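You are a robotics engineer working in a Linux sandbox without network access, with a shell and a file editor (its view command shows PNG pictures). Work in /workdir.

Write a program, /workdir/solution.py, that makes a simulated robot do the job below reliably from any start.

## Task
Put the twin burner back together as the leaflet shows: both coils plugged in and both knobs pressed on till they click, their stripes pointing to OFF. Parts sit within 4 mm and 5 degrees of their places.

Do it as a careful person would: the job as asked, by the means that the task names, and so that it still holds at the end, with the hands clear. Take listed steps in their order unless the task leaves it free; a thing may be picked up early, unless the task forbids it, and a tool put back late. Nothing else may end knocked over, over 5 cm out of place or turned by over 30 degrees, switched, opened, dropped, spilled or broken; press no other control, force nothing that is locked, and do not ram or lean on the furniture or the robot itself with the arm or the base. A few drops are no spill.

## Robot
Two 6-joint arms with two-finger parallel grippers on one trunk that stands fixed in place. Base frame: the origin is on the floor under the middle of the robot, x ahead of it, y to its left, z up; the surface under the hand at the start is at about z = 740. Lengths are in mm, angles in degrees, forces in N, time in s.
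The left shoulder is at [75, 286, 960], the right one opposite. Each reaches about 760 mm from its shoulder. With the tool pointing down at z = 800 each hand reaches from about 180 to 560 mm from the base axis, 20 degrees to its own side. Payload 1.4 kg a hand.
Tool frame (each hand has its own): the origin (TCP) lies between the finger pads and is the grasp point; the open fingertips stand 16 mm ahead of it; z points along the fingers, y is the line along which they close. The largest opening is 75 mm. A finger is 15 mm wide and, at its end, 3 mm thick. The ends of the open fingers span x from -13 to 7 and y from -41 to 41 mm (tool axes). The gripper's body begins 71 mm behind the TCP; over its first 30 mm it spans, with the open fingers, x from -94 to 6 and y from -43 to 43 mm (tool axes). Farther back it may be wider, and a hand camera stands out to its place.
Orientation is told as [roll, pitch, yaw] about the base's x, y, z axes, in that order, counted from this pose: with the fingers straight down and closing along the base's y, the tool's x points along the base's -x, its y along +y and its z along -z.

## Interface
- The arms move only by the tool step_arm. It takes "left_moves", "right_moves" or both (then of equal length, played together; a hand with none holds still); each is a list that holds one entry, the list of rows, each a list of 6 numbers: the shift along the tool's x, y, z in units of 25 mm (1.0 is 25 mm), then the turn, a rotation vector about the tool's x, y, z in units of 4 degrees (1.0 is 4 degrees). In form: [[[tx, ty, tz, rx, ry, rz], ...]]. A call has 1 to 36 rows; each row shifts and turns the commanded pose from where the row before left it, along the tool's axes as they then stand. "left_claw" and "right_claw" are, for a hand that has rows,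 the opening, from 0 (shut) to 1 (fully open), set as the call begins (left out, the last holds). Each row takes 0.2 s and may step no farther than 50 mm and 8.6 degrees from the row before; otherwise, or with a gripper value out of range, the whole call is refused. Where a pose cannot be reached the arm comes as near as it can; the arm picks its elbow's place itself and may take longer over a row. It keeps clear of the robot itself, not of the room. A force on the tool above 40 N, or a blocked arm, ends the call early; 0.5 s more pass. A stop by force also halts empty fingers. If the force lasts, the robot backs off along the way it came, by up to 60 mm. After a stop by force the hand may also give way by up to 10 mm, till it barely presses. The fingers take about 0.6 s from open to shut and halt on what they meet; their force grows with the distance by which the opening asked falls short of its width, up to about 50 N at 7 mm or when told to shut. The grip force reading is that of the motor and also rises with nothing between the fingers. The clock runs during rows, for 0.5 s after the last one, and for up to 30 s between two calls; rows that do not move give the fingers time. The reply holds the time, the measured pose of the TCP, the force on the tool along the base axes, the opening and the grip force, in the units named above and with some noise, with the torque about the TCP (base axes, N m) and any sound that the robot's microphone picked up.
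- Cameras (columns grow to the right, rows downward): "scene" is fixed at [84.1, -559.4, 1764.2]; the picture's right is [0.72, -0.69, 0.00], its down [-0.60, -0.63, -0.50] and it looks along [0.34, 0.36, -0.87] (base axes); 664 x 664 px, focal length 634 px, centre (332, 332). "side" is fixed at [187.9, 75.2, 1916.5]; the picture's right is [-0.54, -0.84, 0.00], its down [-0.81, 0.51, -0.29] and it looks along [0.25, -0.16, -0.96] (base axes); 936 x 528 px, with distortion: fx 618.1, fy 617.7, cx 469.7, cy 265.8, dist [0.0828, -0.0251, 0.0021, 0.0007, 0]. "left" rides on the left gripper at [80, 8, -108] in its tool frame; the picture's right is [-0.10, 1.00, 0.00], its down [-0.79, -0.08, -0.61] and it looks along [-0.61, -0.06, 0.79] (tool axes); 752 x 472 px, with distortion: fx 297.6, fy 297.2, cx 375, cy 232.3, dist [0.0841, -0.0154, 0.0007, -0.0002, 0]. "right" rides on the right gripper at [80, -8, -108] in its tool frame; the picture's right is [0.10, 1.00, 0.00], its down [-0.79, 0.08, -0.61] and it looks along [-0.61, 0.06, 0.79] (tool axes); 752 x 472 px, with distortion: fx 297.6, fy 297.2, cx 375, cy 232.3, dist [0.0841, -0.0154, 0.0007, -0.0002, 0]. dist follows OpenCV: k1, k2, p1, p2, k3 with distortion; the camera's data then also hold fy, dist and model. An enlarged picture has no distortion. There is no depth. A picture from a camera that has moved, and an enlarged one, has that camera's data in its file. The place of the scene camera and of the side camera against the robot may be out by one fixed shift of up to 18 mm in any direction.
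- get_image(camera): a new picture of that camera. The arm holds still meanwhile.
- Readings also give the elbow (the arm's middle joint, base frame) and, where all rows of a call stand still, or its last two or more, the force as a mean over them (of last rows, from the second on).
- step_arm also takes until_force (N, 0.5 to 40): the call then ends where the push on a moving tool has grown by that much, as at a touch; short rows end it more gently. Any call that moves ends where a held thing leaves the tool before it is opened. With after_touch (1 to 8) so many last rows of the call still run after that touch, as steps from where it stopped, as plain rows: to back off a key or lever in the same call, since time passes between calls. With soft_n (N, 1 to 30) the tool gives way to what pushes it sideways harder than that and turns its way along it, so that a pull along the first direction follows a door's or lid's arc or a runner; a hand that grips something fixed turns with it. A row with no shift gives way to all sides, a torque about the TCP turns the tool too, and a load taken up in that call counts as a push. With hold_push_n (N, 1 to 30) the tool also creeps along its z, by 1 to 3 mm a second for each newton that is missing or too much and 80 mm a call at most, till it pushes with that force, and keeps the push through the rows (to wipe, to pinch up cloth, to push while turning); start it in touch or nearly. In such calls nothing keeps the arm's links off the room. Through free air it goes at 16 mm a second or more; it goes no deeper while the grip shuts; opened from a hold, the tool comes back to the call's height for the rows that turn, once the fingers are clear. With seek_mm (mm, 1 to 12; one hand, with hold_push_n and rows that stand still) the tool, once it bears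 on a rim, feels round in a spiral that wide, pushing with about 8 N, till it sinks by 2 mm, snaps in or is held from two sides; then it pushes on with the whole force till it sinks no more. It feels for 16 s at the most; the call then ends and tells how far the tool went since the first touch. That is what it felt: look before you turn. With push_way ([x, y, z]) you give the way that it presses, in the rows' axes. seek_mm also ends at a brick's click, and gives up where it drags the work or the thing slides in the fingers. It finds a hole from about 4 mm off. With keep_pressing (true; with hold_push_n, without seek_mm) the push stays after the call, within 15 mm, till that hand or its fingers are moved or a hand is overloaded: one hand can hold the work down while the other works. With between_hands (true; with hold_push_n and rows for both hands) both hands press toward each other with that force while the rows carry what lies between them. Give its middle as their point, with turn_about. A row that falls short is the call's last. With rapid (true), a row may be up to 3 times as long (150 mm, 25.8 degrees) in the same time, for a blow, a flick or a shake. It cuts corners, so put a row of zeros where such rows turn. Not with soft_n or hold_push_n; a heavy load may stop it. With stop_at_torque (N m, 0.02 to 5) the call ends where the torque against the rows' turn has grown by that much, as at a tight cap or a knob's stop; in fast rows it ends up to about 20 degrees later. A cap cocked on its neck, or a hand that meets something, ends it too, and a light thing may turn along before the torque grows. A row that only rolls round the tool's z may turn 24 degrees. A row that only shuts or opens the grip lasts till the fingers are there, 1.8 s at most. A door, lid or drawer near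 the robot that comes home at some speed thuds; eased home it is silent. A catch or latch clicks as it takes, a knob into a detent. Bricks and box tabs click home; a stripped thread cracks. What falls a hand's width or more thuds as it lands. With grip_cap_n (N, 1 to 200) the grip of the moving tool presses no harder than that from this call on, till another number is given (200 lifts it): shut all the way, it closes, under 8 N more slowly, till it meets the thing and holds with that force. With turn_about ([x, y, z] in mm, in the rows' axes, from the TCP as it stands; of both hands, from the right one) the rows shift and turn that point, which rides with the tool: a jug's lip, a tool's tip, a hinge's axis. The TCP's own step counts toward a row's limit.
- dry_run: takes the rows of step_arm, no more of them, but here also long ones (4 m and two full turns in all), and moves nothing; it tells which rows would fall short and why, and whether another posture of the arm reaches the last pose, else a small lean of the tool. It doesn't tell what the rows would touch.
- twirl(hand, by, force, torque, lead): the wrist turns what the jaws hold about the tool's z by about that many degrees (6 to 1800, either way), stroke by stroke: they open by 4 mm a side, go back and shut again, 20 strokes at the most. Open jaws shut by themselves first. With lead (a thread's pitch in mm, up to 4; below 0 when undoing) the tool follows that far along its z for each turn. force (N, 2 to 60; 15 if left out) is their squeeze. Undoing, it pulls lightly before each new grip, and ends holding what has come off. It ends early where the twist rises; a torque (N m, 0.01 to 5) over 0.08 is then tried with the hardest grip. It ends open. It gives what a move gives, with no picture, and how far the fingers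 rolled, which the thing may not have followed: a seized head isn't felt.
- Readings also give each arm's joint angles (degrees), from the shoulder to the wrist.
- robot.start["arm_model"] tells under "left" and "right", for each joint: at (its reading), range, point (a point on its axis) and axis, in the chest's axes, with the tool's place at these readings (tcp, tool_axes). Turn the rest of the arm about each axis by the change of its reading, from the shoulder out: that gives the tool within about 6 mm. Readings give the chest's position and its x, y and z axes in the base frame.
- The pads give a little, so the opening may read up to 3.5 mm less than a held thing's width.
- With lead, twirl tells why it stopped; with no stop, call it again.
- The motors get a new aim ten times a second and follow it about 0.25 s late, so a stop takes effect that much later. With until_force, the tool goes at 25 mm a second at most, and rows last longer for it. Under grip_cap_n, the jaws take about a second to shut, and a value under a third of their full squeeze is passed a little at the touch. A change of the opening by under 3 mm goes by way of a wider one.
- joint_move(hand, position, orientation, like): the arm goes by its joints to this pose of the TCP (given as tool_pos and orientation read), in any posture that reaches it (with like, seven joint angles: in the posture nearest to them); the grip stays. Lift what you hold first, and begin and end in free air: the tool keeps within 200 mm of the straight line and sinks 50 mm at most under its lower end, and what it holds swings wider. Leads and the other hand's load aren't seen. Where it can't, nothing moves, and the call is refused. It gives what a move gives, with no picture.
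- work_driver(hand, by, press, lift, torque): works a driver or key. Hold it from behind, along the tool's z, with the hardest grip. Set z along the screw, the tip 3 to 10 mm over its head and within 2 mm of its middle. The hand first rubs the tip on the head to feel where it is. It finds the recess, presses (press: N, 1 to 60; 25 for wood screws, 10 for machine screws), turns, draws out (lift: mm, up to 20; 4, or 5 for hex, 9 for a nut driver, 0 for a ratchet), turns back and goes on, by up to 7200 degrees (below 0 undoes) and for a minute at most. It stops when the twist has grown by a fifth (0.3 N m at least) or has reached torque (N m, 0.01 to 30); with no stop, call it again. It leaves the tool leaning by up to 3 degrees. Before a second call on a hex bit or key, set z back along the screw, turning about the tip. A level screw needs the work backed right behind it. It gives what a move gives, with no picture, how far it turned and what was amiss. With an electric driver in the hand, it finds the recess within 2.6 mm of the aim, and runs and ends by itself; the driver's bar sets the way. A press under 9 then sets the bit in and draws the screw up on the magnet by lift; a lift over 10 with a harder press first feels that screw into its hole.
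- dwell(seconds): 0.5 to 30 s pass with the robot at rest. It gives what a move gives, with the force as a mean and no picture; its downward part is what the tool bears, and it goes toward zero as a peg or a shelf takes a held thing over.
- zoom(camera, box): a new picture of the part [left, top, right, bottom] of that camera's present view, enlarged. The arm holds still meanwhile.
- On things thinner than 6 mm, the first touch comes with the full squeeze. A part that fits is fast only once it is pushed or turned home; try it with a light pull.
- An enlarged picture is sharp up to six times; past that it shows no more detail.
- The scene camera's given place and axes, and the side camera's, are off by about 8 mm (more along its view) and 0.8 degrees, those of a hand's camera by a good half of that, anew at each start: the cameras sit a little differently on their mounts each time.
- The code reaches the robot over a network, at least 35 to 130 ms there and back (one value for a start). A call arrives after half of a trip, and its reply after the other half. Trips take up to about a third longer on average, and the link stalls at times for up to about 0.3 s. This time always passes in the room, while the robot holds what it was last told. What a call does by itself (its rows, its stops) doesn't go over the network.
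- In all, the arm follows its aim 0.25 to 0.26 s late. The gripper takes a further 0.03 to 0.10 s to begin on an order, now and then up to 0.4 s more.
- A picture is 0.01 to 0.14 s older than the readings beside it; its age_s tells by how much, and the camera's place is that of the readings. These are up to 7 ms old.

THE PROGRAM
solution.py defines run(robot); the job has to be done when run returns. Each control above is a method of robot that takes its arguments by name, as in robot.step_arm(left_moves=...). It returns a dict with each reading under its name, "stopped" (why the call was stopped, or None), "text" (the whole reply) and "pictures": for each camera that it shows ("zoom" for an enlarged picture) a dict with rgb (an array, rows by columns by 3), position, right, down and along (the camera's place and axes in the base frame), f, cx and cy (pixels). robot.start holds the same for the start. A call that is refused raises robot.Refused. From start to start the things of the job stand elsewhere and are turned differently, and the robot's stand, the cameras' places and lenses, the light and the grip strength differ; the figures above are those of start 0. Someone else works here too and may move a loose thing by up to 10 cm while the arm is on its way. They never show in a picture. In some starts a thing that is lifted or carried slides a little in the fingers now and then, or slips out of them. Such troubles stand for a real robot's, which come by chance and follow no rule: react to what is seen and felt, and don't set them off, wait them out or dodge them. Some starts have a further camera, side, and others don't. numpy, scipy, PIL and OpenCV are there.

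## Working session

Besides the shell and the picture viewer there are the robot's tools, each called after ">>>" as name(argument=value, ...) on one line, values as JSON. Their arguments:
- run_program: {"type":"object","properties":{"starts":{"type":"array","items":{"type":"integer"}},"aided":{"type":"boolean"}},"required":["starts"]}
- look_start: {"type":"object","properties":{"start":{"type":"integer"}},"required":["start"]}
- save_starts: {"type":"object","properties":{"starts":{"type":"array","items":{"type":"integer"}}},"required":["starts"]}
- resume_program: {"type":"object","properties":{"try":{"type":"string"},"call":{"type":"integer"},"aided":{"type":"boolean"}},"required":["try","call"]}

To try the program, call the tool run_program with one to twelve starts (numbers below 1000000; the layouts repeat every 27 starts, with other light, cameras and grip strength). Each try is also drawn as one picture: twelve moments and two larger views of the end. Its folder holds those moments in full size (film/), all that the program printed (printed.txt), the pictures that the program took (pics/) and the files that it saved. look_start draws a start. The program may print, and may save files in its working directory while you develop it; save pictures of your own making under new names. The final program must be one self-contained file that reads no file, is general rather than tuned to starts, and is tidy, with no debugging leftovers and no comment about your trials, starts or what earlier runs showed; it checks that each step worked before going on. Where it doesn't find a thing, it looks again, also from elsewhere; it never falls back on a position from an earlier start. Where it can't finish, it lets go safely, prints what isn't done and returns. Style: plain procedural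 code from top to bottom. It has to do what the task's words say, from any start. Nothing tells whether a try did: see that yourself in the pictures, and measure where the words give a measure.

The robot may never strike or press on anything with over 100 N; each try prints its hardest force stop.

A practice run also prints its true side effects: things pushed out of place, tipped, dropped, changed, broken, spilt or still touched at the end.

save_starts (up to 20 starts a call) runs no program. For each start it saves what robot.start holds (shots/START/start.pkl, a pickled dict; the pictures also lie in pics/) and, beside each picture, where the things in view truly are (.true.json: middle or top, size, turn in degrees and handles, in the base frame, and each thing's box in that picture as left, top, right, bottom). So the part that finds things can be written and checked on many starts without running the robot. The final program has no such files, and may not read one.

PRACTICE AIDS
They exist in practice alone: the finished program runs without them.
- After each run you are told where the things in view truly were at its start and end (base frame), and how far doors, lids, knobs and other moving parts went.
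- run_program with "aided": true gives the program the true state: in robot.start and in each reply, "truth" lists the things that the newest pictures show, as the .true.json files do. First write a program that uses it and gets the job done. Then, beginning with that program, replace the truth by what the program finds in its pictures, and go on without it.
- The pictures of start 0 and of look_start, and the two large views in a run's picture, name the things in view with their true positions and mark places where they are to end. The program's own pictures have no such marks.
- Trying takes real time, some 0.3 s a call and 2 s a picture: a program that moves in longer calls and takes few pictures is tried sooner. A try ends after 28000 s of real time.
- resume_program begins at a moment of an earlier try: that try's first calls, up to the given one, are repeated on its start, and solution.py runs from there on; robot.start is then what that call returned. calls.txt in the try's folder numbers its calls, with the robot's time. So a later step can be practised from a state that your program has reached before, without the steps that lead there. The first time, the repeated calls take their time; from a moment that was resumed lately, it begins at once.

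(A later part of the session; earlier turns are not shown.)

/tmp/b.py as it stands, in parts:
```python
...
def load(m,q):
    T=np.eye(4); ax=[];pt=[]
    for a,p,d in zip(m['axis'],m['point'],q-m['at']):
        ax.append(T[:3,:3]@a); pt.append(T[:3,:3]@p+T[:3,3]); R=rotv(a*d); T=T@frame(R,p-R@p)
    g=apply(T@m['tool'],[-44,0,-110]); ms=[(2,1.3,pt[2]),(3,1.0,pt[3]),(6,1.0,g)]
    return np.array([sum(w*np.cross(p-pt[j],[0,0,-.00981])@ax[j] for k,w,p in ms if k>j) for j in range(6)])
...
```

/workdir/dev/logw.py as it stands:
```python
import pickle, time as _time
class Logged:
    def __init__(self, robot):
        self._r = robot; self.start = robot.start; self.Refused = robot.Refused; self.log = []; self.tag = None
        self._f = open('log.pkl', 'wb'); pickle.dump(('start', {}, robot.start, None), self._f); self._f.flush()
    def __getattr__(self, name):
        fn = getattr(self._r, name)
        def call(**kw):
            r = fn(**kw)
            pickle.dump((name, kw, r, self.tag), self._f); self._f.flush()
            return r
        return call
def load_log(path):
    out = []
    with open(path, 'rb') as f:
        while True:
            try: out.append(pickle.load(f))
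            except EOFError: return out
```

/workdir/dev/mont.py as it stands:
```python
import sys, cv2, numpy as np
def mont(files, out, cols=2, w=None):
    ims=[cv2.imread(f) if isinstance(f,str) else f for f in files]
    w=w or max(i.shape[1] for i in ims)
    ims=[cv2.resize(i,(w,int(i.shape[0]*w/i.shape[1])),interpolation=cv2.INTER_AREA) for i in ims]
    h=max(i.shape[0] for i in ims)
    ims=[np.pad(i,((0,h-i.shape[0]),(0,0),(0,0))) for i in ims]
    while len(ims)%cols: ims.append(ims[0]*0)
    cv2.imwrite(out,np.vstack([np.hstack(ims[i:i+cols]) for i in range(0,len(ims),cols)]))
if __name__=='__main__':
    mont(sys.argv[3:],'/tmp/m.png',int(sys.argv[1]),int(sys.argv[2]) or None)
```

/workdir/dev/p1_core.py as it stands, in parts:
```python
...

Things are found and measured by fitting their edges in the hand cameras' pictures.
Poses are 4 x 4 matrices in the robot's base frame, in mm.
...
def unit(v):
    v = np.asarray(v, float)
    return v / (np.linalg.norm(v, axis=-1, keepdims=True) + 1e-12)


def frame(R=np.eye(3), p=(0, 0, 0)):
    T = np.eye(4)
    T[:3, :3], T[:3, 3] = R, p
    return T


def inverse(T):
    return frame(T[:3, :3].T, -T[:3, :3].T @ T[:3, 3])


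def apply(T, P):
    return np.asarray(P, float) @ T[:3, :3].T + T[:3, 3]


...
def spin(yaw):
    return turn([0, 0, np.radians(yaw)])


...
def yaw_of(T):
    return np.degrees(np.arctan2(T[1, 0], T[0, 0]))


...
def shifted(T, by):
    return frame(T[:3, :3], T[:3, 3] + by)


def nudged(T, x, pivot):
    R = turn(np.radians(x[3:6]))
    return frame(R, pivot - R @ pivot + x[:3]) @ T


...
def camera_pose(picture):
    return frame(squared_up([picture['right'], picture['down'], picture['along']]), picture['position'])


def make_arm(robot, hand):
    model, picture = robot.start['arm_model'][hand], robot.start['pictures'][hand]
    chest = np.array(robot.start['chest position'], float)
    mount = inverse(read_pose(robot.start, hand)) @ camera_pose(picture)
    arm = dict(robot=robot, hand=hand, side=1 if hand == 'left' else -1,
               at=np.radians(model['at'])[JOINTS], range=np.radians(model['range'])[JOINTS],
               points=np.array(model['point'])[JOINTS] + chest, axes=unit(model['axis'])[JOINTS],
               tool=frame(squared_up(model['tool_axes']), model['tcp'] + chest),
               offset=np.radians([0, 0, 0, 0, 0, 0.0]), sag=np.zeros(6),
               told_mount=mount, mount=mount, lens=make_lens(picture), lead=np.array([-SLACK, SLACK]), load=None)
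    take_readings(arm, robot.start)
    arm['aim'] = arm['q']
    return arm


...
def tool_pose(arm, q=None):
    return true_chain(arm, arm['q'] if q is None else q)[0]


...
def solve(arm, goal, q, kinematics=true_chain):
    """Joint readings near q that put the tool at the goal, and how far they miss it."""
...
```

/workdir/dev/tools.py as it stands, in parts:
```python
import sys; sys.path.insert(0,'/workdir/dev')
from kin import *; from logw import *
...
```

View /tmp/m.png

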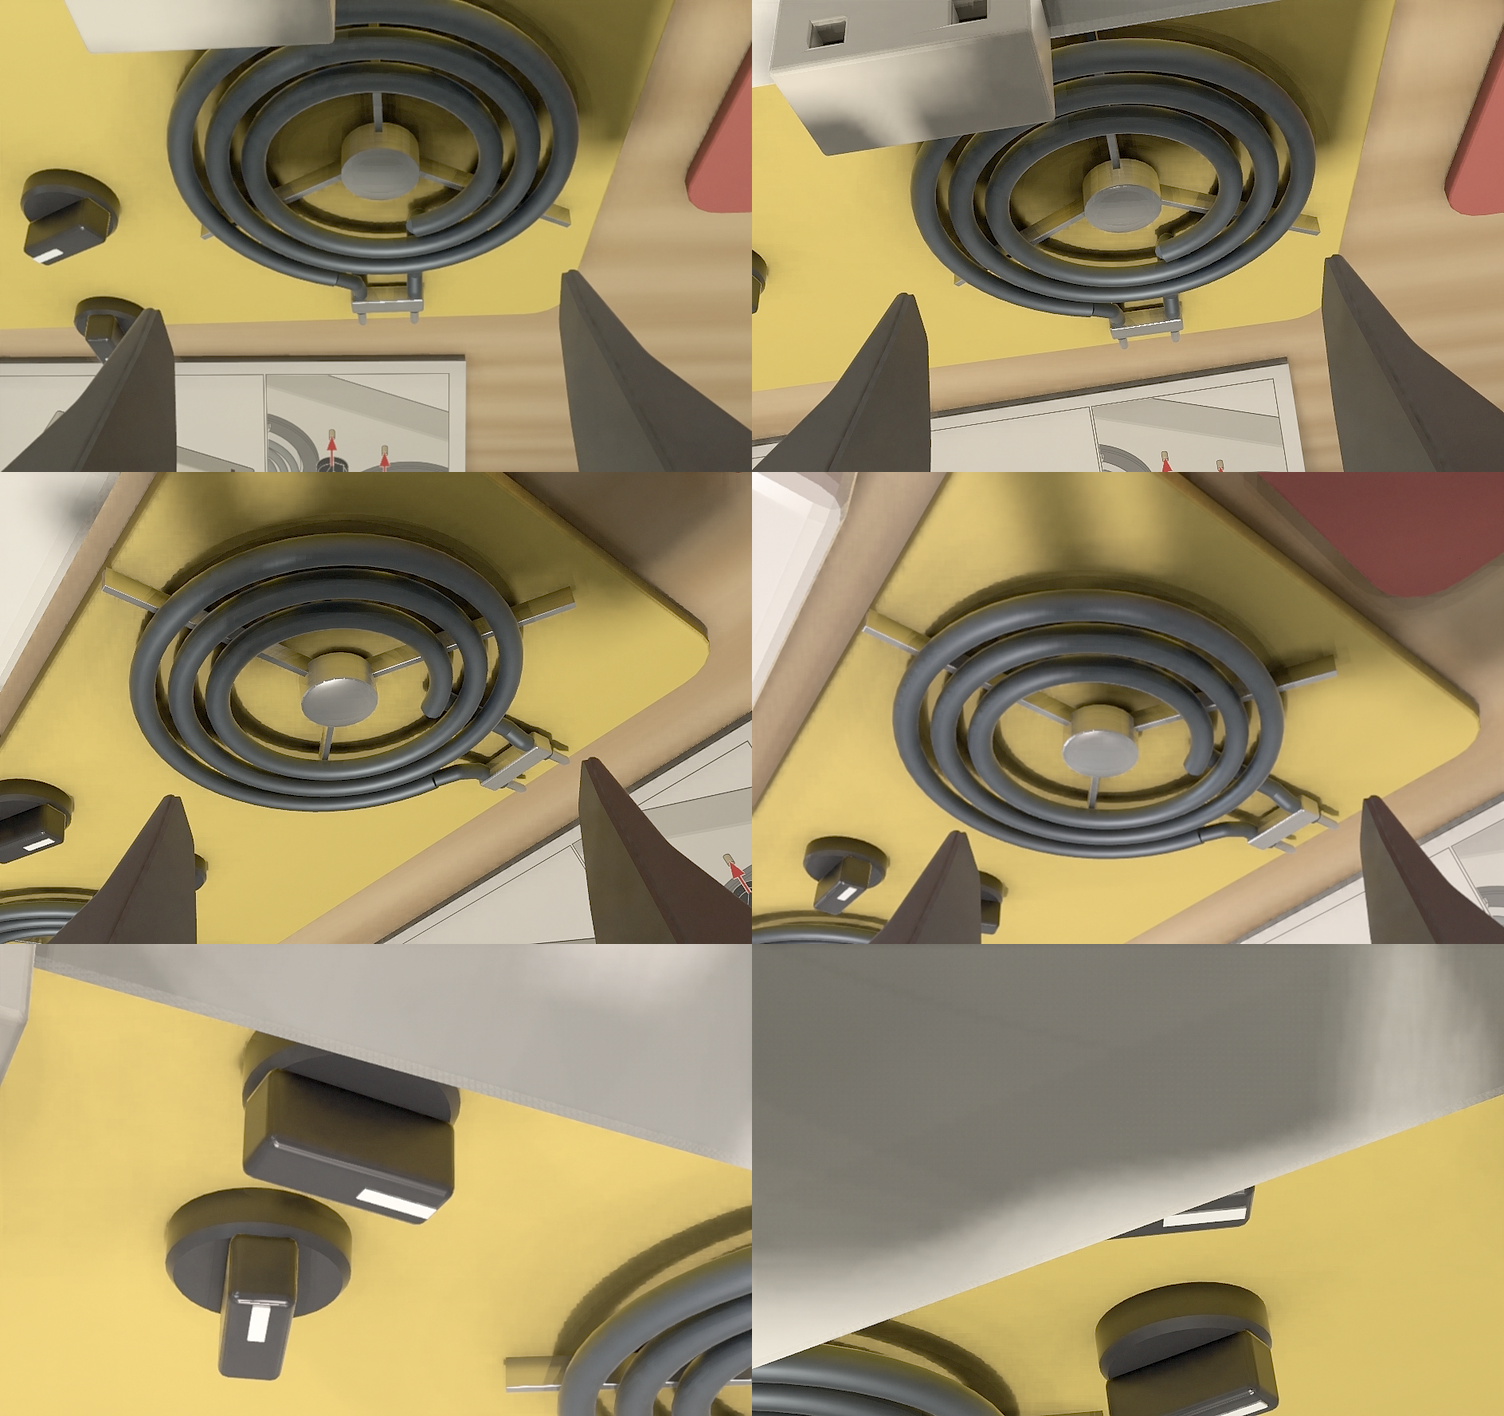

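```bash
cd /workdir; cat > dev/p2_see.py <<'E'


# ---------------------------------------------------------------- pictures

def make_lens(picture):
    return dict(f=np.array([picture['f'], picture.get('fy', picture['f'])]), dist=picture.get('dist'),
                centre=np.array([picture['cx'], picture['cy']]) - 0.5, size=picture['rgb'].shape[1::-1])


def project(view, P):
    X = (np.asarray(P, float) - view['pose'][:3, 3]) @ view['pose'][:3, :3]
    u = X[..., :2] / np.maximum(X[..., 2:], 1e-3)
    if view['dist'] is not None:
        k1, k2, p1, p2, _ = view['dist']
        x, y = u[..., 0], u[..., 1]
        r2 = np.minimum(x * x + y * y, 3.0)
        k = 1 + r2 * (k1 + r2 * k2)
        u = np.stack([x * k + 2 * p1 * x * y + p2 * (r2 + 2 * x * x), y * k + p1 * (r2 + 2 * y * y) + 2 * p2 * x * y], -1)
    return np.clip(u * view['f'] + view['centre'], -2e4, 2e4)


def sample(image, u, mode=cv2.INTER_LINEAR):
    return cv2.remap(image, u[..., 0].astype(np.float32), u[..., 1].astype(np.float32), mode)


def is_free(view, u):
    return sample(view['free'], u if u.ndim == 3 else u[:, None], cv2.INTER_NEAREST).reshape(u.shape[:-1]) > 0


def without(view, T, solids, margin=1.0):
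    """The view with the places blanked that these convex solids hide."""
    hidden = np.zeros_like(view['free'])
    for solid in solids:
        cv2.fillConvexPoly(hidden, cv2.convexHull(project(view, apply(T, solid)).astype(np.int32)), 1)
    pixels = int(margin * view['f'][0] / 140)
    return dict(view, free=view['free'] & (1 - cv2.dilate(hidden, np.ones((2 * pixels + 1,) * 2, np.uint8))))


def gripper_solids(width):
    tip = [[4, 0, 16], [4, 3, 16], [-9, 0, 16], [-9, 3, 16], [4, 7, -6], [7, 10, -22], [7, 0, -22], [-42, 0, -22]]
    root = [[7, 10, -22], [7, 0, -22], [-42, 0, -22], [-85, 0, -58], [7, 0, -58], [7, 25, -52], [7, 25, -62], [-20, 25, -62]]
    body = list(itertools.product((7, -85), (-44, 44), (-61, -80)))
    return [np.add(part, [0, width / 2, 0]) * [1, side, 1] for part in (tip, root) for side in (1, -1)] + [body]


def make_view(arm, picture):
    q = solve(arm, camera_pose(picture) @ inverse(arm['told_mount']), arm['q'], chain)[0]
    tool = tool_pose(arm, q)
    view = dict(make_lens(picture), q=q, tool=tool, pose=tool @ arm['mount'],
                rgb=cv2.GaussianBlur(picture['rgb'].astype(np.float32), (0, 0), 0.7),
                free=np.ones(picture['rgb'].shape[:2], np.uint8))
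    return without(view, tool, gripper_solids(arm['width']))


def look(arm):
    return make_view(arm, arm['robot'].get_image(camera=arm['hand'])['pictures'][arm['hand']])


def look_closely(arm, points):
    """An enlarged picture of the part of the view that holds these points."""
    size = np.array(arm['lens']['size'], float)
    u = np.clip(project(dict(arm['lens'], pose=tool_pose(arm) @ arm['mount']), points), 0, size)
    half = size * np.clip(np.max(np.ptp(u, axis=0) / size) / 2, 1 / 10, 0.49)
    middle = np.clip((u.min(0) + u.max(0)) / 2, half, size - half)
    box = np.r_[middle - half, middle + half].astype(int).tolist()
    return make_view(arm, arm['robot'].zoom(camera=arm['hand'], box=box)['pictures']['zoom'])


# ---------------------------------------------------------------- edge models
# An edge is a row: point, direction, side, kind. Its kind tells what rises towards that side:
# the brightest colour channel, the dimmest one, or anything either way.

ANY, BRIGHT, PALE = 0, 1, 2
UP = np.array([0.0, 0.0, 1.0])


def edges(P, along, side, kind):
    return np.c_[P, np.broadcast_to(along, P.shape), np.broadcast_to(side, P.shape), np.full(len(P), kind)]


def rays(count):
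    angle = np.arange(count) * 2 * np.pi / count
    return np.c_[np.cos(angle), np.sin(angle), np.zeros(count)]


def circle(centre, radius, sign, kind, count=72):
    out = rays(count)
    return edges(centre + radius * out, np.cross(UP, out), sign * out, kind)


def segment(a, b, side, kind, count):
    a, b = np.array(a, float), np.array(b, float)
    return edges(a + (b - a) * ((np.arange(count) + 0.5) / count)[:, None], unit(b - a), side, kind)


def tube(E, radius, eye, kind):
    """The two outlines of a dark tube around a line of edges."""
    across = unit(np.cross(E[:, 3:6], E[:, :3] - eye))
    return np.vstack([edges(E[:, :3] + s * radius * across, E[:, 3:6], s * across, kind) for s in (1, -1)])


def rod(a, b, radius, eye, kind, count):
    return tube(segment(a, b, 0, kind, count), radius, eye, kind)


def hoop(profile, eye, kind, count=72):
    """The outer and the inner outline of a ring with this profile of (radius, height) corners."""
    out = rays(count)
    along = np.cross(UP, out)
    corners = out[:, None] * np.array(profile)[None, :, :1] + UP * np.array(profile)[None, :, 1:]
    across = unit(np.cross(along, eye - corners.mean(1)))
    reach = np.sum(corners * across[:, None], 2)
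    return [edges(corners[range(count), (s * reach).argmax(1)], along, s * across, kind) for s in (1, -1)]


def drum(*profile):
    return np.vstack([rays(32) * radius + UP * height for radius, height in profile])


def brick(xs, ys, zs):
    return np.array(list(itertools.product(xs, ys, zs)), float)


def flattened(P, eye):
    ahead = unit(-eye)
    right = unit(np.cross(ahead, [0.31, 0.95, 0.02]))
    X = (P - eye) @ np.array([right, np.cross(ahead, right), ahead]).T
    return (X[:, :2] / X[:, 2:] * np.linalg.norm(eye)).astype(np.float32)


def clear_of(E, solids, eye, margin=0.4):
    """Those edges that are seen beside the solids, not before or behind them."""
    u = flattened(E[:, :3], eye)
    keep = np.ones(len(E), bool)
    for solid in solids:
        hull = cv2.convexHull(flattened(solid, eye))[:, 0]
        out = unit(np.roll(hull, -1, 0) - hull) @ [[0, -1], [1, 0]]
        keep &= np.max(np.sum((u[:, None] - hull) * out, 2), 1) > margin
    return E[keep]


def outline(solid, eye, kind, count):
    flat = flattened(solid, eye)
    order = cv2.convexHull(flat, returnPoints=False)[:, 0]
    after = np.roll(order, -1)
    length = np.linalg.norm(flat[after] - flat[order], axis=1)
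    way = (np.arange(count) + 0.5) / count * length.sum()
    k = np.searchsorted(np.cumsum(length), way)
    along = solid[after[k]] - solid[order[k]]
    P = solid[after[k]] - along * ((np.cumsum(length)[k] - way) / length[k])[:, None]
    side = unit(np.cross(along, P - eye))
    return edges(P, unit(along), side * np.sign(np.sum(side * (P - solid.mean(0)), 1))[:, None], kind)


def finger_edges(width):
    z = [15.3, 10, 2, -6, -14, -22, -30]
    outer = np.c_[[4, 3.7, 3.85, 3.65, 5.6, 6.5, 6.7], [2.84, 3.97, 5.27, 6.83, 7.2, 9.5, 12.75], z]
    inner = np.c_[[-9, -13.8, -20.4, -27.5, -34.6, -41.3, -48.5], [0.1, 0.1, 0.05, 0.5, 1, 1.4, 2], z]
    tip = np.array([[4, 0.5, 16], [4, 1.9, 16]])
    E = []
    for s in (1, -1):
        for line, side in ((outer, [0, s, 0]), (inner, [0, -s, 0]), (tip, UP)):
            line = (line + [0, width / 2, 0]) * [1, s, 1]
            E += [segment(a, b, side, BRIGHT, 6) for a, b in zip(line, line[1:])]
    return np.vstack(E)


# The burner's frame: on the deck, midway between the wells, x towards the terminal blocks and OFF.
# The parts' frames: in the middle of their undersides, x towards the prongs or the stripe.
BASE = dict(well_y=100.8, well_r=69.3, stem_x=-88.6, stem_y=31.3, stem_r=2.95, stem_h=13.0, block_x=99.2, block_d=21.4,
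            block_w=22.0, block_h=21.7, hole_y=12.0, hole_z=15.5, hole_w=2.9, hole_h=2.7, near=-121.0, far=122.3, end=195.0)
BOWL = dict(r=78.0, low=20.5, h=23.0, lip=67.0, lip_z=22.0, hole=19.5, hole_z=1.0)
RING = dict(r=86.0, shoulder=7.0, top_r=85.0, h=8.0, inner=70.0, under=5.5)
COIL = dict(r0=33.2, pitch=11.8, tube=3.75, z=11.2, hub_r=13.0, hub_h=14.5, leg_r=80.5, leg_h=7.5, leg_w=1.0,
            plate_x0=86.0, plate_x1=95.0, plate_w=15.5, plate_h=11.0, lead_y=12.0, lead_z=7.5, lead_r=3.0, prong_r=1.9, tip=112.0)
KNOB = dict(r=17.0, rim=5.5, top_r=16.0, skirt=7.0, long=14.5, thick=6.0, h=22.0, round=0.8, stripe0=3.0, stripe1=14.0, stripe_w=1.75)


def block_edges(side):
    d = BASE
    x, y, w, h = d['block_x'], side * d['well_y'], d['block_w'], d['block_h']
    E = [segment([x + depth, y - w + 1, h], [x + depth, y + w - 1, h], UP, ANY, 12) for depth in (0, d['block_d'])]
    for s in (1, -1):
        E.append(segment([x, y + s * w, 2], [x, y + s * w, h - 1], [0, s, 0], ANY, 6))
        E.append(segment([x + 1, y + s * w, h], [x + d['block_d'] - 1, y + s * w, h], [0, s, 0], ANY, 6))
        hole = np.array([x, y + s * d['hole_y'], d['hole_z']])
        for out, along, size in ((np.array([0, 1, 0]), UP, d['hole_w']), (UP, np.array([0, 1, 0]), d['hole_h'])):
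            E += [segment(hole + k * size * out - 1.8 * along, hole + k * size * out + 1.8 * along, k * out, BRIGHT, 3) for k in (1, -1)]
    return np.vstack(E)


def stem_edges(side, eye, count=6):
    foot = np.array([BASE['stem_x'], side * BASE['stem_y'], 0])
    return rod(foot + 1.5 * UP, foot + 10 * UP, BASE['stem_r'], eye, PALE, count)


def deck_edges(eye):
    near, far, end, E = BASE['near'] + 3, BASE['far'] - 3, BASE['end'] - 3, []
    for a, b, out in (([near, -185], [near, 185], [-1, 0, 0]), ([far, -70], [far, 70], [1, 0, 0]),
                      ([-115, end], [115, end], [0, 1, 0]), ([-115, -end], [115, -end], [0, -1, 0])):
        if (eye - np.r_[a, 0]) @ out < -8:
            sides = rod(np.r_[a, -3], np.r_[b, -3], 3, eye, PALE, 30)
            E.append(sides[sides[:, 6:9] @ (out + UP) > 0] * [1, 1, 1, 1, 1, 1, -1, -1, -1, 1])
    return np.vstack(E)


def base_edges(eye, wells=(1, -1), stems=(1, -1)):
    return np.vstack([deck_edges(eye), block_edges(1), block_edges(-1)] + [stem_edges(s, eye) for s in stems]
                     + [circle([0, s * BASE['well_y'], 0], BASE['well_r'], 1, BRIGHT) for s in wells])


def bowl_edges(eye):
    d = BOWL
    return np.vstack([hoop([(d['r'], d['low']), (d['r'], d['h'] - 1), (d['r'] - 1, d['h'])], eye, ANY)[0],
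                      circle(UP * d['lip_z'], d['lip'], 1, ANY, 36), circle(UP * d['hole_z'], d['hole'], 1, ANY, 36)])


def ring_edges(eye):
    d = RING
    return np.vstack(hoop([(d['r'], 0), (d['r'], d['shoulder']), (d['top_r'], d['h']), (d['inner'], d['h']), (d['inner'], d['under'])], eye, BRIGHT))


def coil_solids():
    d = COIL
    return [drum((d['hub_r'], 0), (d['hub_r'], d['hub_h'])), brick((d['plate_x0'], d['plate_x1']), (d['plate_w'], -d['plate_w']), (4, d['plate_h']))]


def coil_edges(eye):
    d = COIL
    angle = np.radians(np.arange(28, 1050, 7.5))
    out = np.c_[np.cos(angle), np.sin(angle), 0 * angle]
    spiral = edges(out * (d['r0'] + d['pitch'] * angle / 2 / np.pi)[:, None] + UP * d['z'],
                   np.cross(UP, out) + out * d['pitch'] / 2 / np.pi / (d['r0'] + d['pitch'] * angle / 2 / np.pi)[:, None], 0, BRIGHT)
    outer, inner = np.split(tube(spiral, d['tube'], eye, BRIGHT), 2)
    if outer[0, 6:9] @ out[0] < 0:
        outer, inner = inner, outer
    apart = d['pitch'] * np.sum(outer[:, 6:9] * out, 1) > 2 * d['tube'] + 1
    E = [outer[apart | (angle > angle[-1] - 2 * np.pi)], inner[apart | (angle < angle[0] + 2 * np.pi)]]
    E.append(circle(UP * d['hub_h'], d['hub_r'], 1, ANY, 24))
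    for leg in np.radians([60, 180, 300]):
        along, across = np.array([np.cos(leg), np.sin(leg), 0]), np.array([-np.sin(leg), np.cos(leg), 0])
        top = UP * d['leg_h']
        for s in (1, -1):
            E += [segment(top + a * along + s * d['leg_w'] * across, top + b * along + s * d['leg_w'] * across, across, ANY, 3)
                  for a, b in ((17, 26), (73, d['leg_r'] - 1))]
    x0, x1, w, h = d['plate_x0'], d['plate_x1'], d['plate_w'], d['plate_h']
    E += [segment([x, -w, h], [x, w, h], [1, 0, 0], ANY, 6) for x in (x0, x1)]
    for s in (1, -1):
        E.append(segment([x0, s * w, h], [x1, s * w, h], [0, s, 0], ANY, 4))
        E.append(rod([77, s * d['lead_y'], d['lead_z']], [x0 - 2, s * d['lead_y'], d['lead_z']], d['lead_r'], eye, BRIGHT, 3))
        prong = rod([x1 + 1, s * d['lead_y'], d['lead_z']], [d['tip'] - 4, s * d['lead_y'], d['lead_z']], d['prong_r'], eye, ANY, 4)
        E.append(clear_of(prong, coil_solids()[1:], eye))
    return np.vstack(E)


def knob_solids():
    d = KNOB
    long, thick, h, r = d['long'], d['thick'], d['h'], d['round']
    fin = [brick((a, -a), (b, -b), (d['skirt'], top)) for a, b, top in ((long, thick - r, h - r), (long - r, thick, h - r), (long - r, thick - r, h))]
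    return [drum((d['r'], 0), (d['r'], d['rim']), (d['top_r'], d['skirt'])), np.vstack(fin)]


def stripe_edges():
    a, b, w, h = KNOB['stripe0'], KNOB['stripe1'], KNOB['stripe_w'], KNOB['h']
    return np.vstack([segment([a, s * w, h], [b, s * w, h], [0, -s, 0], PALE, 8) for s in (1, -1)]
                     + [segment([x, -w * 0.8, h], [x, w * 0.8, h], [s, 0, 0], PALE, 3) for x, s in ((a, 1), (b, -1))])


def knob_edges(eye):
    skirt, fin = knob_solids()
    return np.vstack([clear_of(outline(skirt, eye, BRIGHT, 64), [fin], eye), clear_of(outline(fin, eye, BRIGHT, 56), [skirt], eye), stripe_edges()])


EDGES = dict(bowl=bowl_edges, ring=ring_edges, coil=coil_edges, knob=knob_edges)


# ---------------------------------------------------------------- fitting models to pictures

def edge_pixels(view, T, E):
    P = apply(T, E[:, :3])
    u = project(view, P)
    along = unit(project(view, P + 0.1 * E[:, 3:6] @ T[:3, :3].T) - u)
    normal = np.c_[-along[:, 1], along[:, 0]]
    side = project(view, P + 0.1 * E[:, 6:9] @ T[:3, :3].T) - u
    return u, normal * np.where(np.sum(normal * side, 1) < 0, -1, 1)[:, None]


def edge_candidates(view, u, normal, kind, reach):
    """For each model edge: how far off the three best picture edges lie across it, and their strength."""
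    steps = np.arange(-int(reach) - 3, int(reach) + 4)
    at = u[:, None] + steps[None, :, None] * normal[:, None]
    profile = sum(sample(view['rgb'], at + k * normal[:, None, ::-1] * [-1, 1]) for k in (-1.5, 0, 1.5)) / 3
    rise = lambda p: (p[:, 2:] - p[:, :-2]) / 2
    slope = np.choose(kind[:, None].astype(int), [np.sqrt(np.mean(rise(profile) ** 2, 2)), rise(profile.max(2)), rise(profile.min(2))])
    free = is_free(view, at)
    a, b, c = slope[:, :-2], slope[:, 1:-1], slope[:, 2:]
    strength = b / np.sqrt(0.1 + profile.max(2)[:, 2:-2] / 120)
    strength *= (b > a) & (b >= c) & (strength > 1.5) & free[:, :-4] & free[:, 4:]
    offset = steps[2:-2] + 0.5 * (a - c) / np.minimum(a - 2 * b + c, -1e-6)
    best = np.argsort(-strength, 1)[:, :3]
    strength = np.take_along_axis(strength, best, 1)
    strength[strength < 0.25 * strength[:, :1]] = 0
    return np.where(strength > 0, np.take_along_axis(offset, best, 1), 1e3), strength


def fit(model, views, guess, spread, reaches=(12, 6, 3), pivot=(0, 0, 0), start=None):
    """Refines a pose, known within spread (mm and degrees), till the model's edges lie on the pictures' edges."""
    pivot, prior = apply(guess, pivot), np.diag(1 / np.square(np.array(spread, float)))
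    x = np.zeros(6) if start is None else gap(frame(guess[:3, :3], pivot), frame(start[:3, :3], apply(start @ inverse(guess), pivot)))
    for reach in reaches:
        T, found = nudged(guess, x, pivot), []
        for view in views:
            E = model(apply(inverse(T), view['pose'][:3, 3]))
            E = E[is_free(view, project(view, apply(T, E[:, :3])))]
            if len(E):
                u, normal = edge_pixels(view, T, E)
                J = [np.sum(normal * (project(view, apply(nudged(guess, x + d, pivot), E[:, :3])) - u), 1) for d in 0.01 * np.eye(6)]
                found.append((np.stack(J, 1) / 0.01, *edge_candidates(view, u, normal, E[:, 9], reach)))
        if not found:
            return dict(pose=T, share=0.0, count=0, info=prior)
        J, offsets, strength = (np.vstack(part) for part in zip(*found))
        step, rows = np.zeros(6), range(len(J))
        for scale in np.geomspace(max(reach * 0.6, 1), max(reach * 0.2, 0.7), 8):
            weight = np.minimum(strength / 8, 1) / (1 + ((offsets - (J @ step)[:, None]) / scale) ** 2) ** 2
            offset, weight = offsets[rows, weight.argmax(1)], weight.max(1) / (4 * scale ** 2)
            info = J.T @ (J * weight[:, None]) + prior
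            step = np.linalg.solve(info, J.T @ (weight * offset) - prior @ x)
        x = x + step
    hit = np.abs(offset - J @ step) < max(1.0, reach * 0.35)
    return dict(pose=nudged(guess, x, pivot), share=hit.mean(), count=int(hit.sum()), info=info)


def slope_maps(rgb, free, blur):
    """For each kind of edge and 16 directions: how well each pixel shows such an edge."""
    rgb = cv2.GaussianBlur(255 * (rgb / 255) ** 0.6, (0, 0), blur)
    inside = cv2.erode(free, np.ones((3, 3), np.uint8), iterations=int(blur) + 1)
    maps = {}
    for kind, layer in ((BRIGHT, rgb.max(2)), (PALE, rgb.min(2))):
        gx, gy = (cv2.Sobel(layer, cv2.CV_32F, 1 - k, k) * inside * blur / 3.2 for k in (0, 1))
        size = np.hypot(gx, gy) + 1e-3
        for k, (x, y, _) in enumerate(rays(16)[:8].astype(np.float32)):
            cos = (gx * x + gy * y) / size
            maps[kind, k] = cos * cos * cos * size / (size + 18)
            maps[kind, k + 8] = -maps[kind, k]
    for k in range(8):
        maps[ANY, k] = maps[ANY, k + 8] = np.maximum(np.abs(maps[BRIGHT, k]), np.abs(maps[PALE, k])) - 0.15 * inside
    return maps


def match(maps, u, normal, kind, span):
    """The mean support for edges at pixels u under every shift of up to span (columns, rows)."""
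    height, width = maps[ANY, 0].shape
    score = np.zeros((2 * span[1] + 1, 2 * span[0] + 1), np.float32)
    way = np.round(np.arctan2(normal[:, 1], normal[:, 0]) * 8 / np.pi).astype(int) % 16
    for (x, y), k, w in zip(np.round(u).astype(int) - span, kind.astype(int), way):
        part = maps[k, w][max(y, 0):max(y + len(score), 0), max(x, 0):max(x + score.shape[1], 0)]
        score[max(-y, 0):max(-y, 0) + part.shape[0], max(-x, 0):max(-x, 0) + part.shape[1]] += part
    return score / max(len(u), 1)


def peaks(score, count, apart):
    score, found = score.copy(), []
    for _ in range(count):
        _, value, _, at = cv2.minMaxLoc(score)
        found.append((value, np.array(at) - np.array(score.shape[::-1]) // 2))
        cv2.circle(score, at, int(apart), -1, -1)
    return found


def snap(model, view, guesses, span, count=1, blur=2.0, maps=None):
    """Slides guessed poses across the picture by up to span mm; gives the best (score, pose) pairs."""
    maps, found = maps or slope_maps(view['rgb'], view['free'], blur), []
    eye = view['pose'][:3, 3]
    for T in guesses:
        E = model(apply(inverse(T), eye))
        u, normal = edge_pixels(view, T, E)
        scale = apply(inverse(view['pose']), T[:3, 3])[2] / view['f']
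        for value, at in peaks(match(maps, u, normal, E[:, 9], np.minimum(span / scale, 400).astype(int)), count, 4 * blur):
            found.append((value, shifted(T, view['pose'][:3, :2] @ (at * scale))))
    return sorted(found, key=lambda pair: -pair[0])[:count]
E
cat > dev/T.py <<'E'
import sys, glob, pickle, json, time
sys.path.insert(0,'/workdir/dev')
for _f in sorted(glob.glob('/workdir/dev/p[0-9]_*.py')): exec(compile(open(_f).read(),_f,'exec'))
from logw import load_log
from mont import mont
np.set_printoptions(precision=2,suppress=True,linewidth=200)
def things(r, name):
    return sorted([t for t in r['truth'] if t['name'] == name], key=lambda t: -t['centre'][1])
def raw_view(p):
    return dict(make_lens(p), pose=camera_pose(p), rgb=cv2.GaussianBlur(p['rgb'].astype(np.float32),(0,0),.7), free=np.ones(p['rgb'].shape[:2],np.uint8))
def draw(view, items=(), scale=1, gamma=.6, crop=None):
    im=(255*(np.clip(view['rgb'][...,::-1],0,255)/255)**gamma).astype(np.uint8)
    im=cv2.resize(im,None,fx=scale,fy=scale,interpolation=cv2.INTER_CUBIC); U=[]
    for model,T in items:
        E=model(apply(inverse(T),view['pose'][:3,3])); u,n=edge_pixels(view,T,E); ok=is_free(view,u)
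        o,s=edge_candidates(view,u,n,E[:,9],3); U.append(u[ok])
        for p,k,r in zip(u,ok,np.abs(o).min(1)):
            cv2.circle(im,tuple(int(x) for x in np.clip((p+.5)*scale-.5,-5e3,5e3)*16),18,((0,255,0) if r<1 else (0,0,255)) if k else (255,128,0),-1,cv2.LINE_AA,4)
    if crop and U and len(np.vstack(U)):
        U=np.vstack(U)*scale; c=(U.min(0)+U.max(0))/2; h=max(np.ptp(U,axis=0)/[1.4,1])*.5*crop+8
        M=np.array([[150/h,0,210-c[0]*150/h],[0,150/h,150-c[1]*150/h]]); im=cv2.warpAffine(im,M,(420,300),flags=cv2.INTER_AREA)
    return im
def bundle(G,keys,model,D,reaches=(6,4,4,3,3,3),sig=2.):
    """D: list of dict(views,guess,spread,pose)"""
    G0=dict(G)
    for reach in reaches:
        A=np.eye(len(keys))/sig**2; b=-np.array([G[k]-G0[k] for k in keys])/sig**2
        for d in D:
            r=fit(model,d['views'],d['guess'],d['spread'],(reach,reach),start=d['pose']); d['pose']=T=r['pose']; d['share']=r['share']
            Jp=[];Jg=[];R=[];W=[]
            for v in d['views']:
                eye=apply(inverse(T),v['pose'][:3,3]); E=model(eye); u,n=edge_pixels(v,T,E)
                o,s=edge_candidates(v,u,n,E[:,9],reach); w=np.minimum(s/8,1)/(1+(o/max(.7,reach*.3))**2)**2; k=w.argmax(1); ar=np.arange(len(k))
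                Jp.append(np.stack([np.sum(n*(project(v,apply(nudged(T,e,T[:3,3]),E[:,:3]))-u),1)/.01 for e in .01*np.eye(6)],1)); c=[]
                for kk in keys:
                    G[kk]+=.002; E2=model(eye); G[kk]-=.002
                    j=np.sum(n*(project(v,apply(T,E2[:,:3]))-u),1)/.002 if len(E2)==len(E) else np.zeros(len(E))
                    c.append(np.where(np.abs(j)<30,j,0))
                Jg.append(np.stack(c,1)); R.append(np.where(s[ar,k]>0,o[ar,k],0)); W.append(w[ar,k]*is_free(v,u)*.5)
            Jp=np.vstack(Jp);Jg=np.vstack(Jg);R=np.concatenate(R);W=np.concatenate(W); pr=np.diag(1/np.array(d['spread'],float)**2)
            App=Jp.T@(Jp*W[:,None])+pr; Apg=Jp.T@(Jg*W[:,None]); bp=Jp.T@(W*R)-pr@gap(d['guess'],T); K=np.linalg.solve(App,Apg).T
            A+=Jg.T@(Jg*W[:,None])-K@Apg; b+=Jg.T@(W*R)-K@bp
        for k,e in zip(keys,np.linalg.solve(A,b)): G[k]+=e
    print('shares',np.array([d['share'] for d in D]))
    print(', '.join('%s=%.2f(%.2f)'%(k,G[k],s) for k,s in zip(keys,np.sqrt(np.diag(np.linalg.inv(A))))))
E
cat > /tmp/g.py <<'E'
from T import *
NAME=dict(coil='heating coil',knob='heat knob',ring='trim ring',bowl='drip bowl')
out={k:[] for k in NAME}
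for s in (3,6,9,13):
    L=load_log(f'/workdir/runs/006_start{s}/log.pkl'); st=L[0][2]
    Z=[p for n,kw,r,t in L[1:] for k,p in r.get('pictures',{}).items() if k=='zoom']
    for k,i0 in ((0,14),(1,22)):
        for kind,i in (('coil',0),('coil',1),('knob',2),('ring',3),('bowl',4)):
            v=raw_view(Z[i0+i]); t=things(st,NAME[kind])[k]; c=np.array(t['centre'])-[16*(kind=='coil'),0,dict(coil=7.5,knob=11,ring=4,bowl=11.5)[kind]]
            yaws=np.arange(0,360,10) if kind=='knob' else [0]
            G=[frame(spin(y),c+unit(v['pose'][:3,3]-c)*dz) for y in yaws for dz in ((15,) if kind=='knob' else (0,8,16,24,32))]
            t0=time.time(); sc,T=snap(EDGES[kind],v,G,50,blur=3)[0]
            sp=[30,30,30,4,4,0.01 if kind in('ring','bowl') else 10]
            r=fit(EDGES[kind],[v],T,sp,(14,10,6,4,3))
            print(s,k,kind,'%.2f %.2f'%(sc,r['share']),'yaw %d vs %d'%(yaw_of(r['pose']),t['yaw']),'%.1fs'%(time.time()-t0))
            v['rgb']=v['rgb'].astype(np.float16)
            out[kind].append(dict(views=[v],guess=T,spread=sp,pose=r['pose'],share=r['share']))
pickle.dump(out,open('/tmp/parts.pkl','wb'))
E
dev/py /tmp/g.py | paste - - - - -
```

```text
3 0 coil 0.20 0.33 yaw 1 vs -90 0.6s	3 0 coil 0.26 0.32 yaw 0 vs -90 0.6s	3 0 knob 0.43 0.43 yaw 94 vs 0 1.7s	3 0 ring 0.31 0.44 yaw 0 vs 73 0.3s	3 0 bowl 0.39 0.70 yaw 0 vs 118 0.4s
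3 1 coil 0.32 0.36 yaw 0 vs -90 0.5s	3 1 coil 0.29 0.30 yaw 0 vs -90 0.6s	3 1 knob 0.62 0.61 yaw -138 vs 132 1.6s	3 1 ring 0.28 0.43 yaw 0 vs 6 0.3s	3 1 bowl 0.44 0.67 yaw 0 vs -87 0.5s
6 0 coil 0.25 0.33 yaw 1 vs -90 0.6s	6 0 coil 0.30 0.59 yaw 1 vs -90 0.5s	6 0 knob 0.43 0.64 yaw -161 vs 106 1.7s	6 0 ring 0.26 0.32 yaw 0 vs 18 0.3s	6 0 bowl 0.42 0.66 yaw 0 vs -9 0.5s
6 1 coil 0.17 0.27 yaw 0 vs -90 0.6s	6 1 coil 0.27 0.37 yaw 0 vs -90 0.6s	6 1 knob 0.39 0.32 yaw 87 vs -4 1.7s	6 1 ring 0.26 0.46 yaw 0 vs -110 0.3s	6 1 bowl 0.18 0.37 yaw 0 vs -95 0.4s
9 0 coil 0.20 0.38 yaw -2 vs -90 0.5s	9 0 coil 0.26 0.33 yaw 0 vs -90 0.5s	9 0 knob 0.59 0.61 yaw -68 vs -153 1.6s	9 0 ring 0.36 0.32 yaw 0 vs -56 0.2s	9 0 bowl 0.31 0.70 yaw 0 vs -66 0.5s
9 1 coil 0.22 0.57 yaw -1 vs -90 0.6s	9 1 coil 0.27 0.33 yaw -1 vs -90 0.5s	9 1 knob 0.21 0.53 yaw 98 vs -93 1.8s	9 1 ring 0.20 0.30 yaw 0 vs -175 0.3s	9 1 bowl 0.38 0.72 yaw 0 vs 68 0.5s
13 0 coil 0.24 0.34 yaw 1 vs -90 0.5s	13 0 coil 0.28 0.28 yaw -1 vs -90 0.6s	13 0 knob 0.25 0.24 yaw 67 vs -28 1.7s	13 0 ring 0.22 0.25 yaw 0 vs -68 0.3s	13 0 bowl 0.45 0.69 yaw 0 vs 172 0.4s
13 1 coil 0.22 0.33 yaw 0 vs -90 0.5s	13 1 coil 0.26 0.29 yaw -1 vs -90 0.5s	13 1 knob 0.48 0.56 yaw 89 vs 4 1.6s	13 1 ring 0.26 0.25 yaw 0 vs 85 0.3s	13 1 bowl 0.19 0.37 yaw 0 vs -74 0.4s
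```

```bash
cd /workdir; cat > /tmp/k.py <<'E'
from T import *
out=pickle.load(open('/tmp/parts.pkl','rb')); ims=[]
for kind,idx in (('coil',(1,5,9)),('knob',(1,2,4)),('ring',(0,1,3)),('bowl',(0,1,3))):
    for i in idx:
        d=out[kind][i]; v=dict(d['views'][0]); v['rgb']=v['rgb'].astype(np.float32)
        ims.append(draw(v,[(EDGES[kind],d['pose'])]))
mont(ims,'/tmp/m.png',3,620)
E
dev/py /tmp/k.py
```

```text
(no output)
```

View /tmp/m.png

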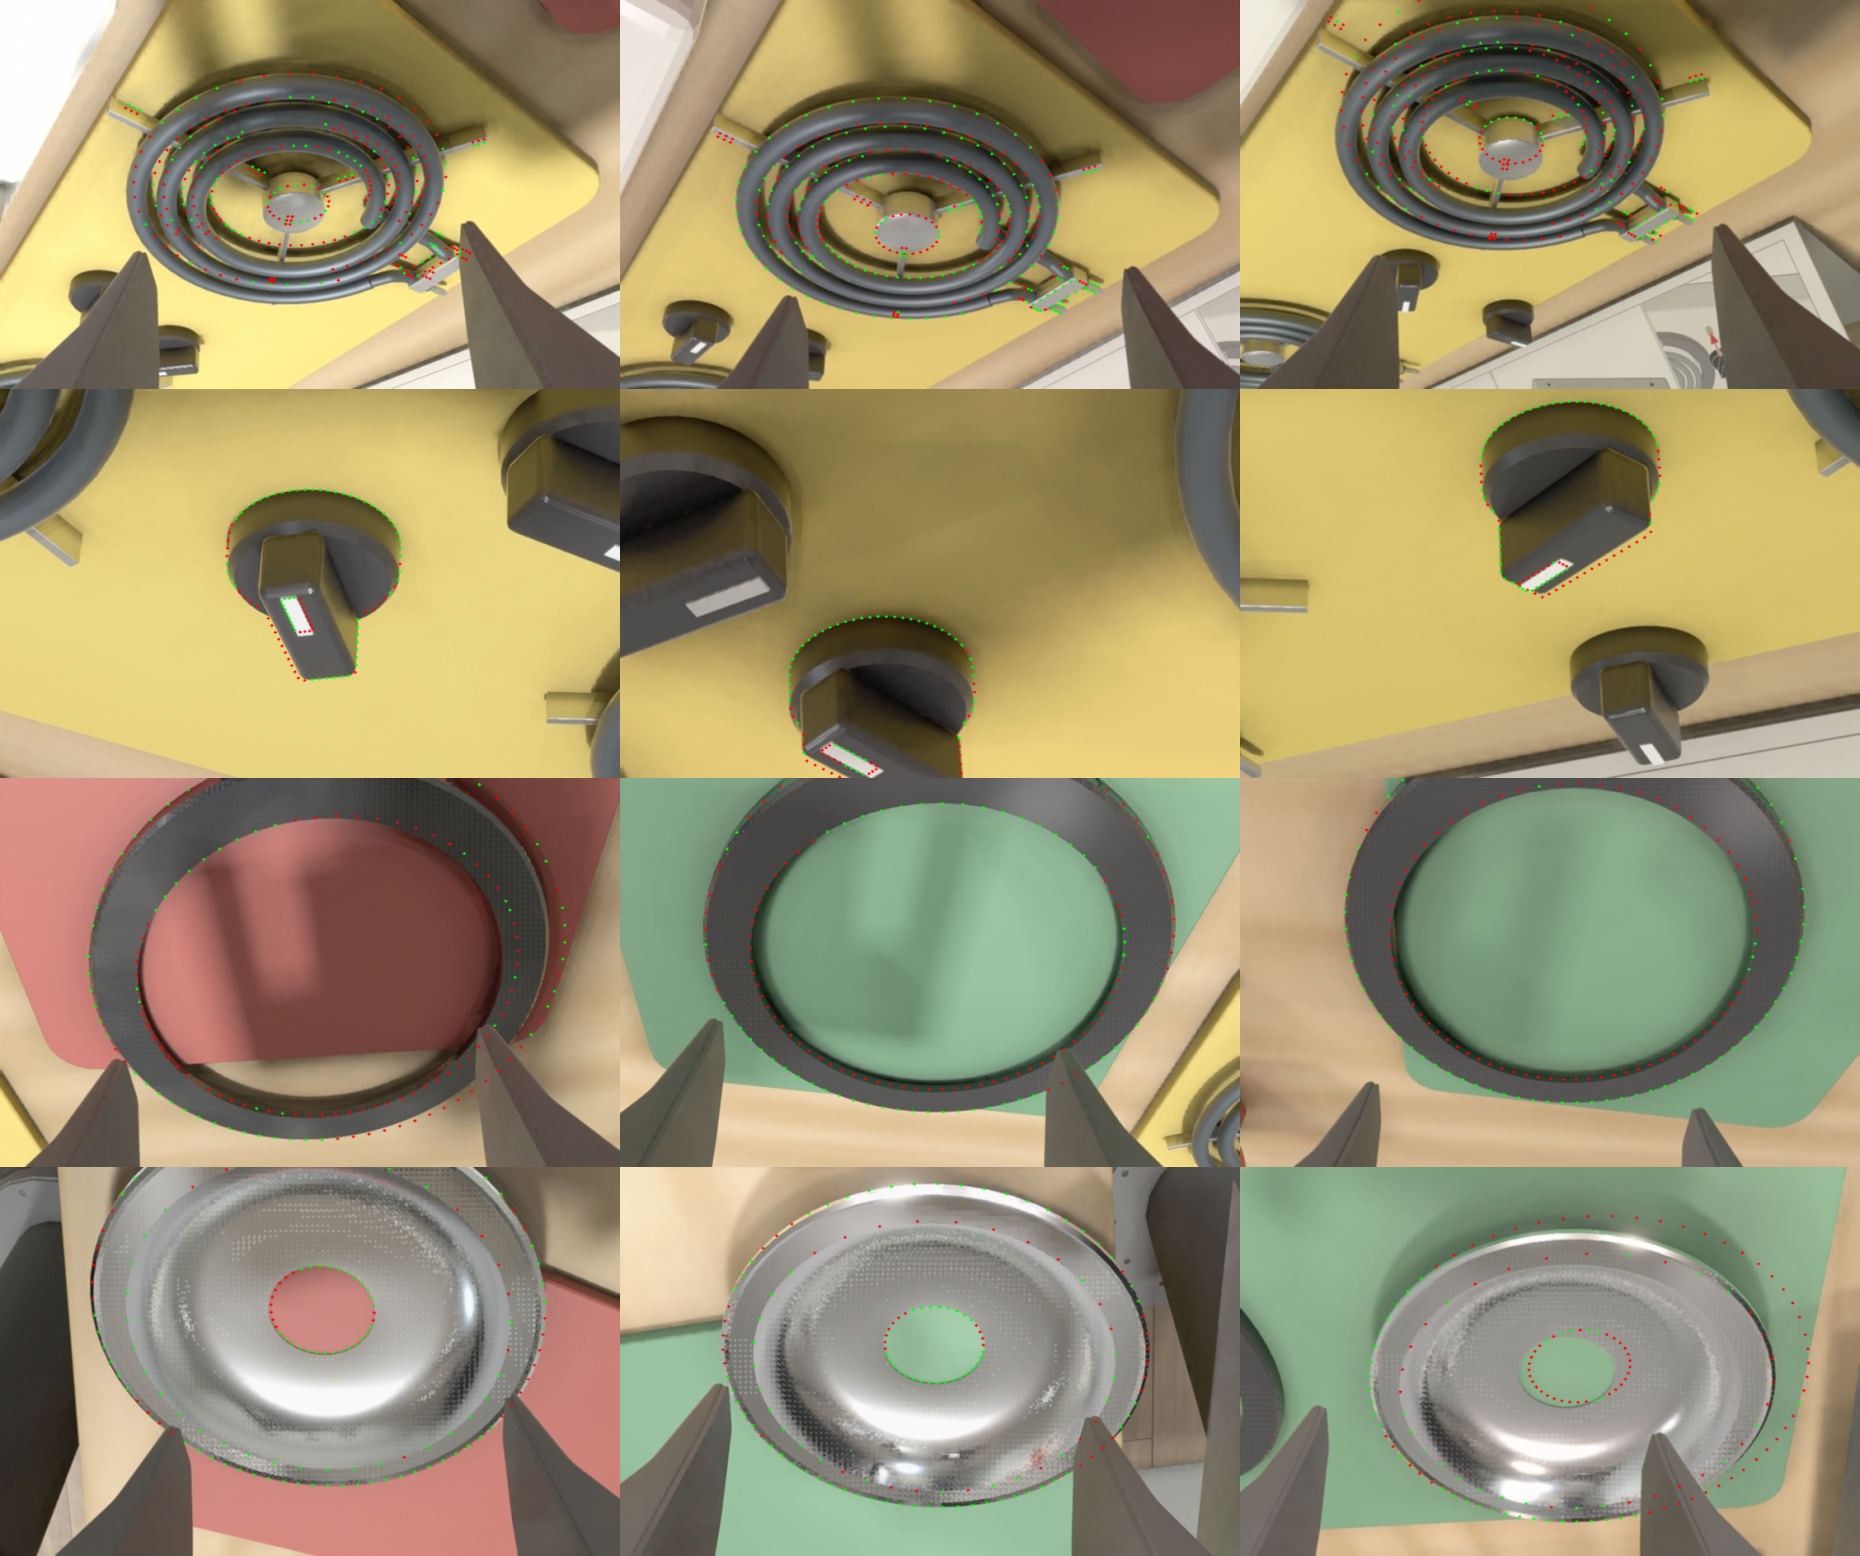

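```bash
cd /workdir; cat > /tmp/k.py <<'E'
from T import *
out=pickle.load(open('/tmp/parts.pkl','rb')); ims=[]
for kind,idx in (('coil',(1,8,14)),('knob',(1,2,4)),('ring',(0,1,6)),('bowl',(0,1,3))):
    for i in idx:
        c=out[kind][i]['views'][0]['rgb'].astype(np.float32); s=255*(c.max(2)-c.min(2))/(c.max(2)+15)
        ims.append(np.dstack([np.clip(s*1.2,0,255).astype(np.uint8)]*3))
mont(ims,'/tmp/m.png',3,480)
E
dev/py /tmp/k.py
```

```text
(no output)
```

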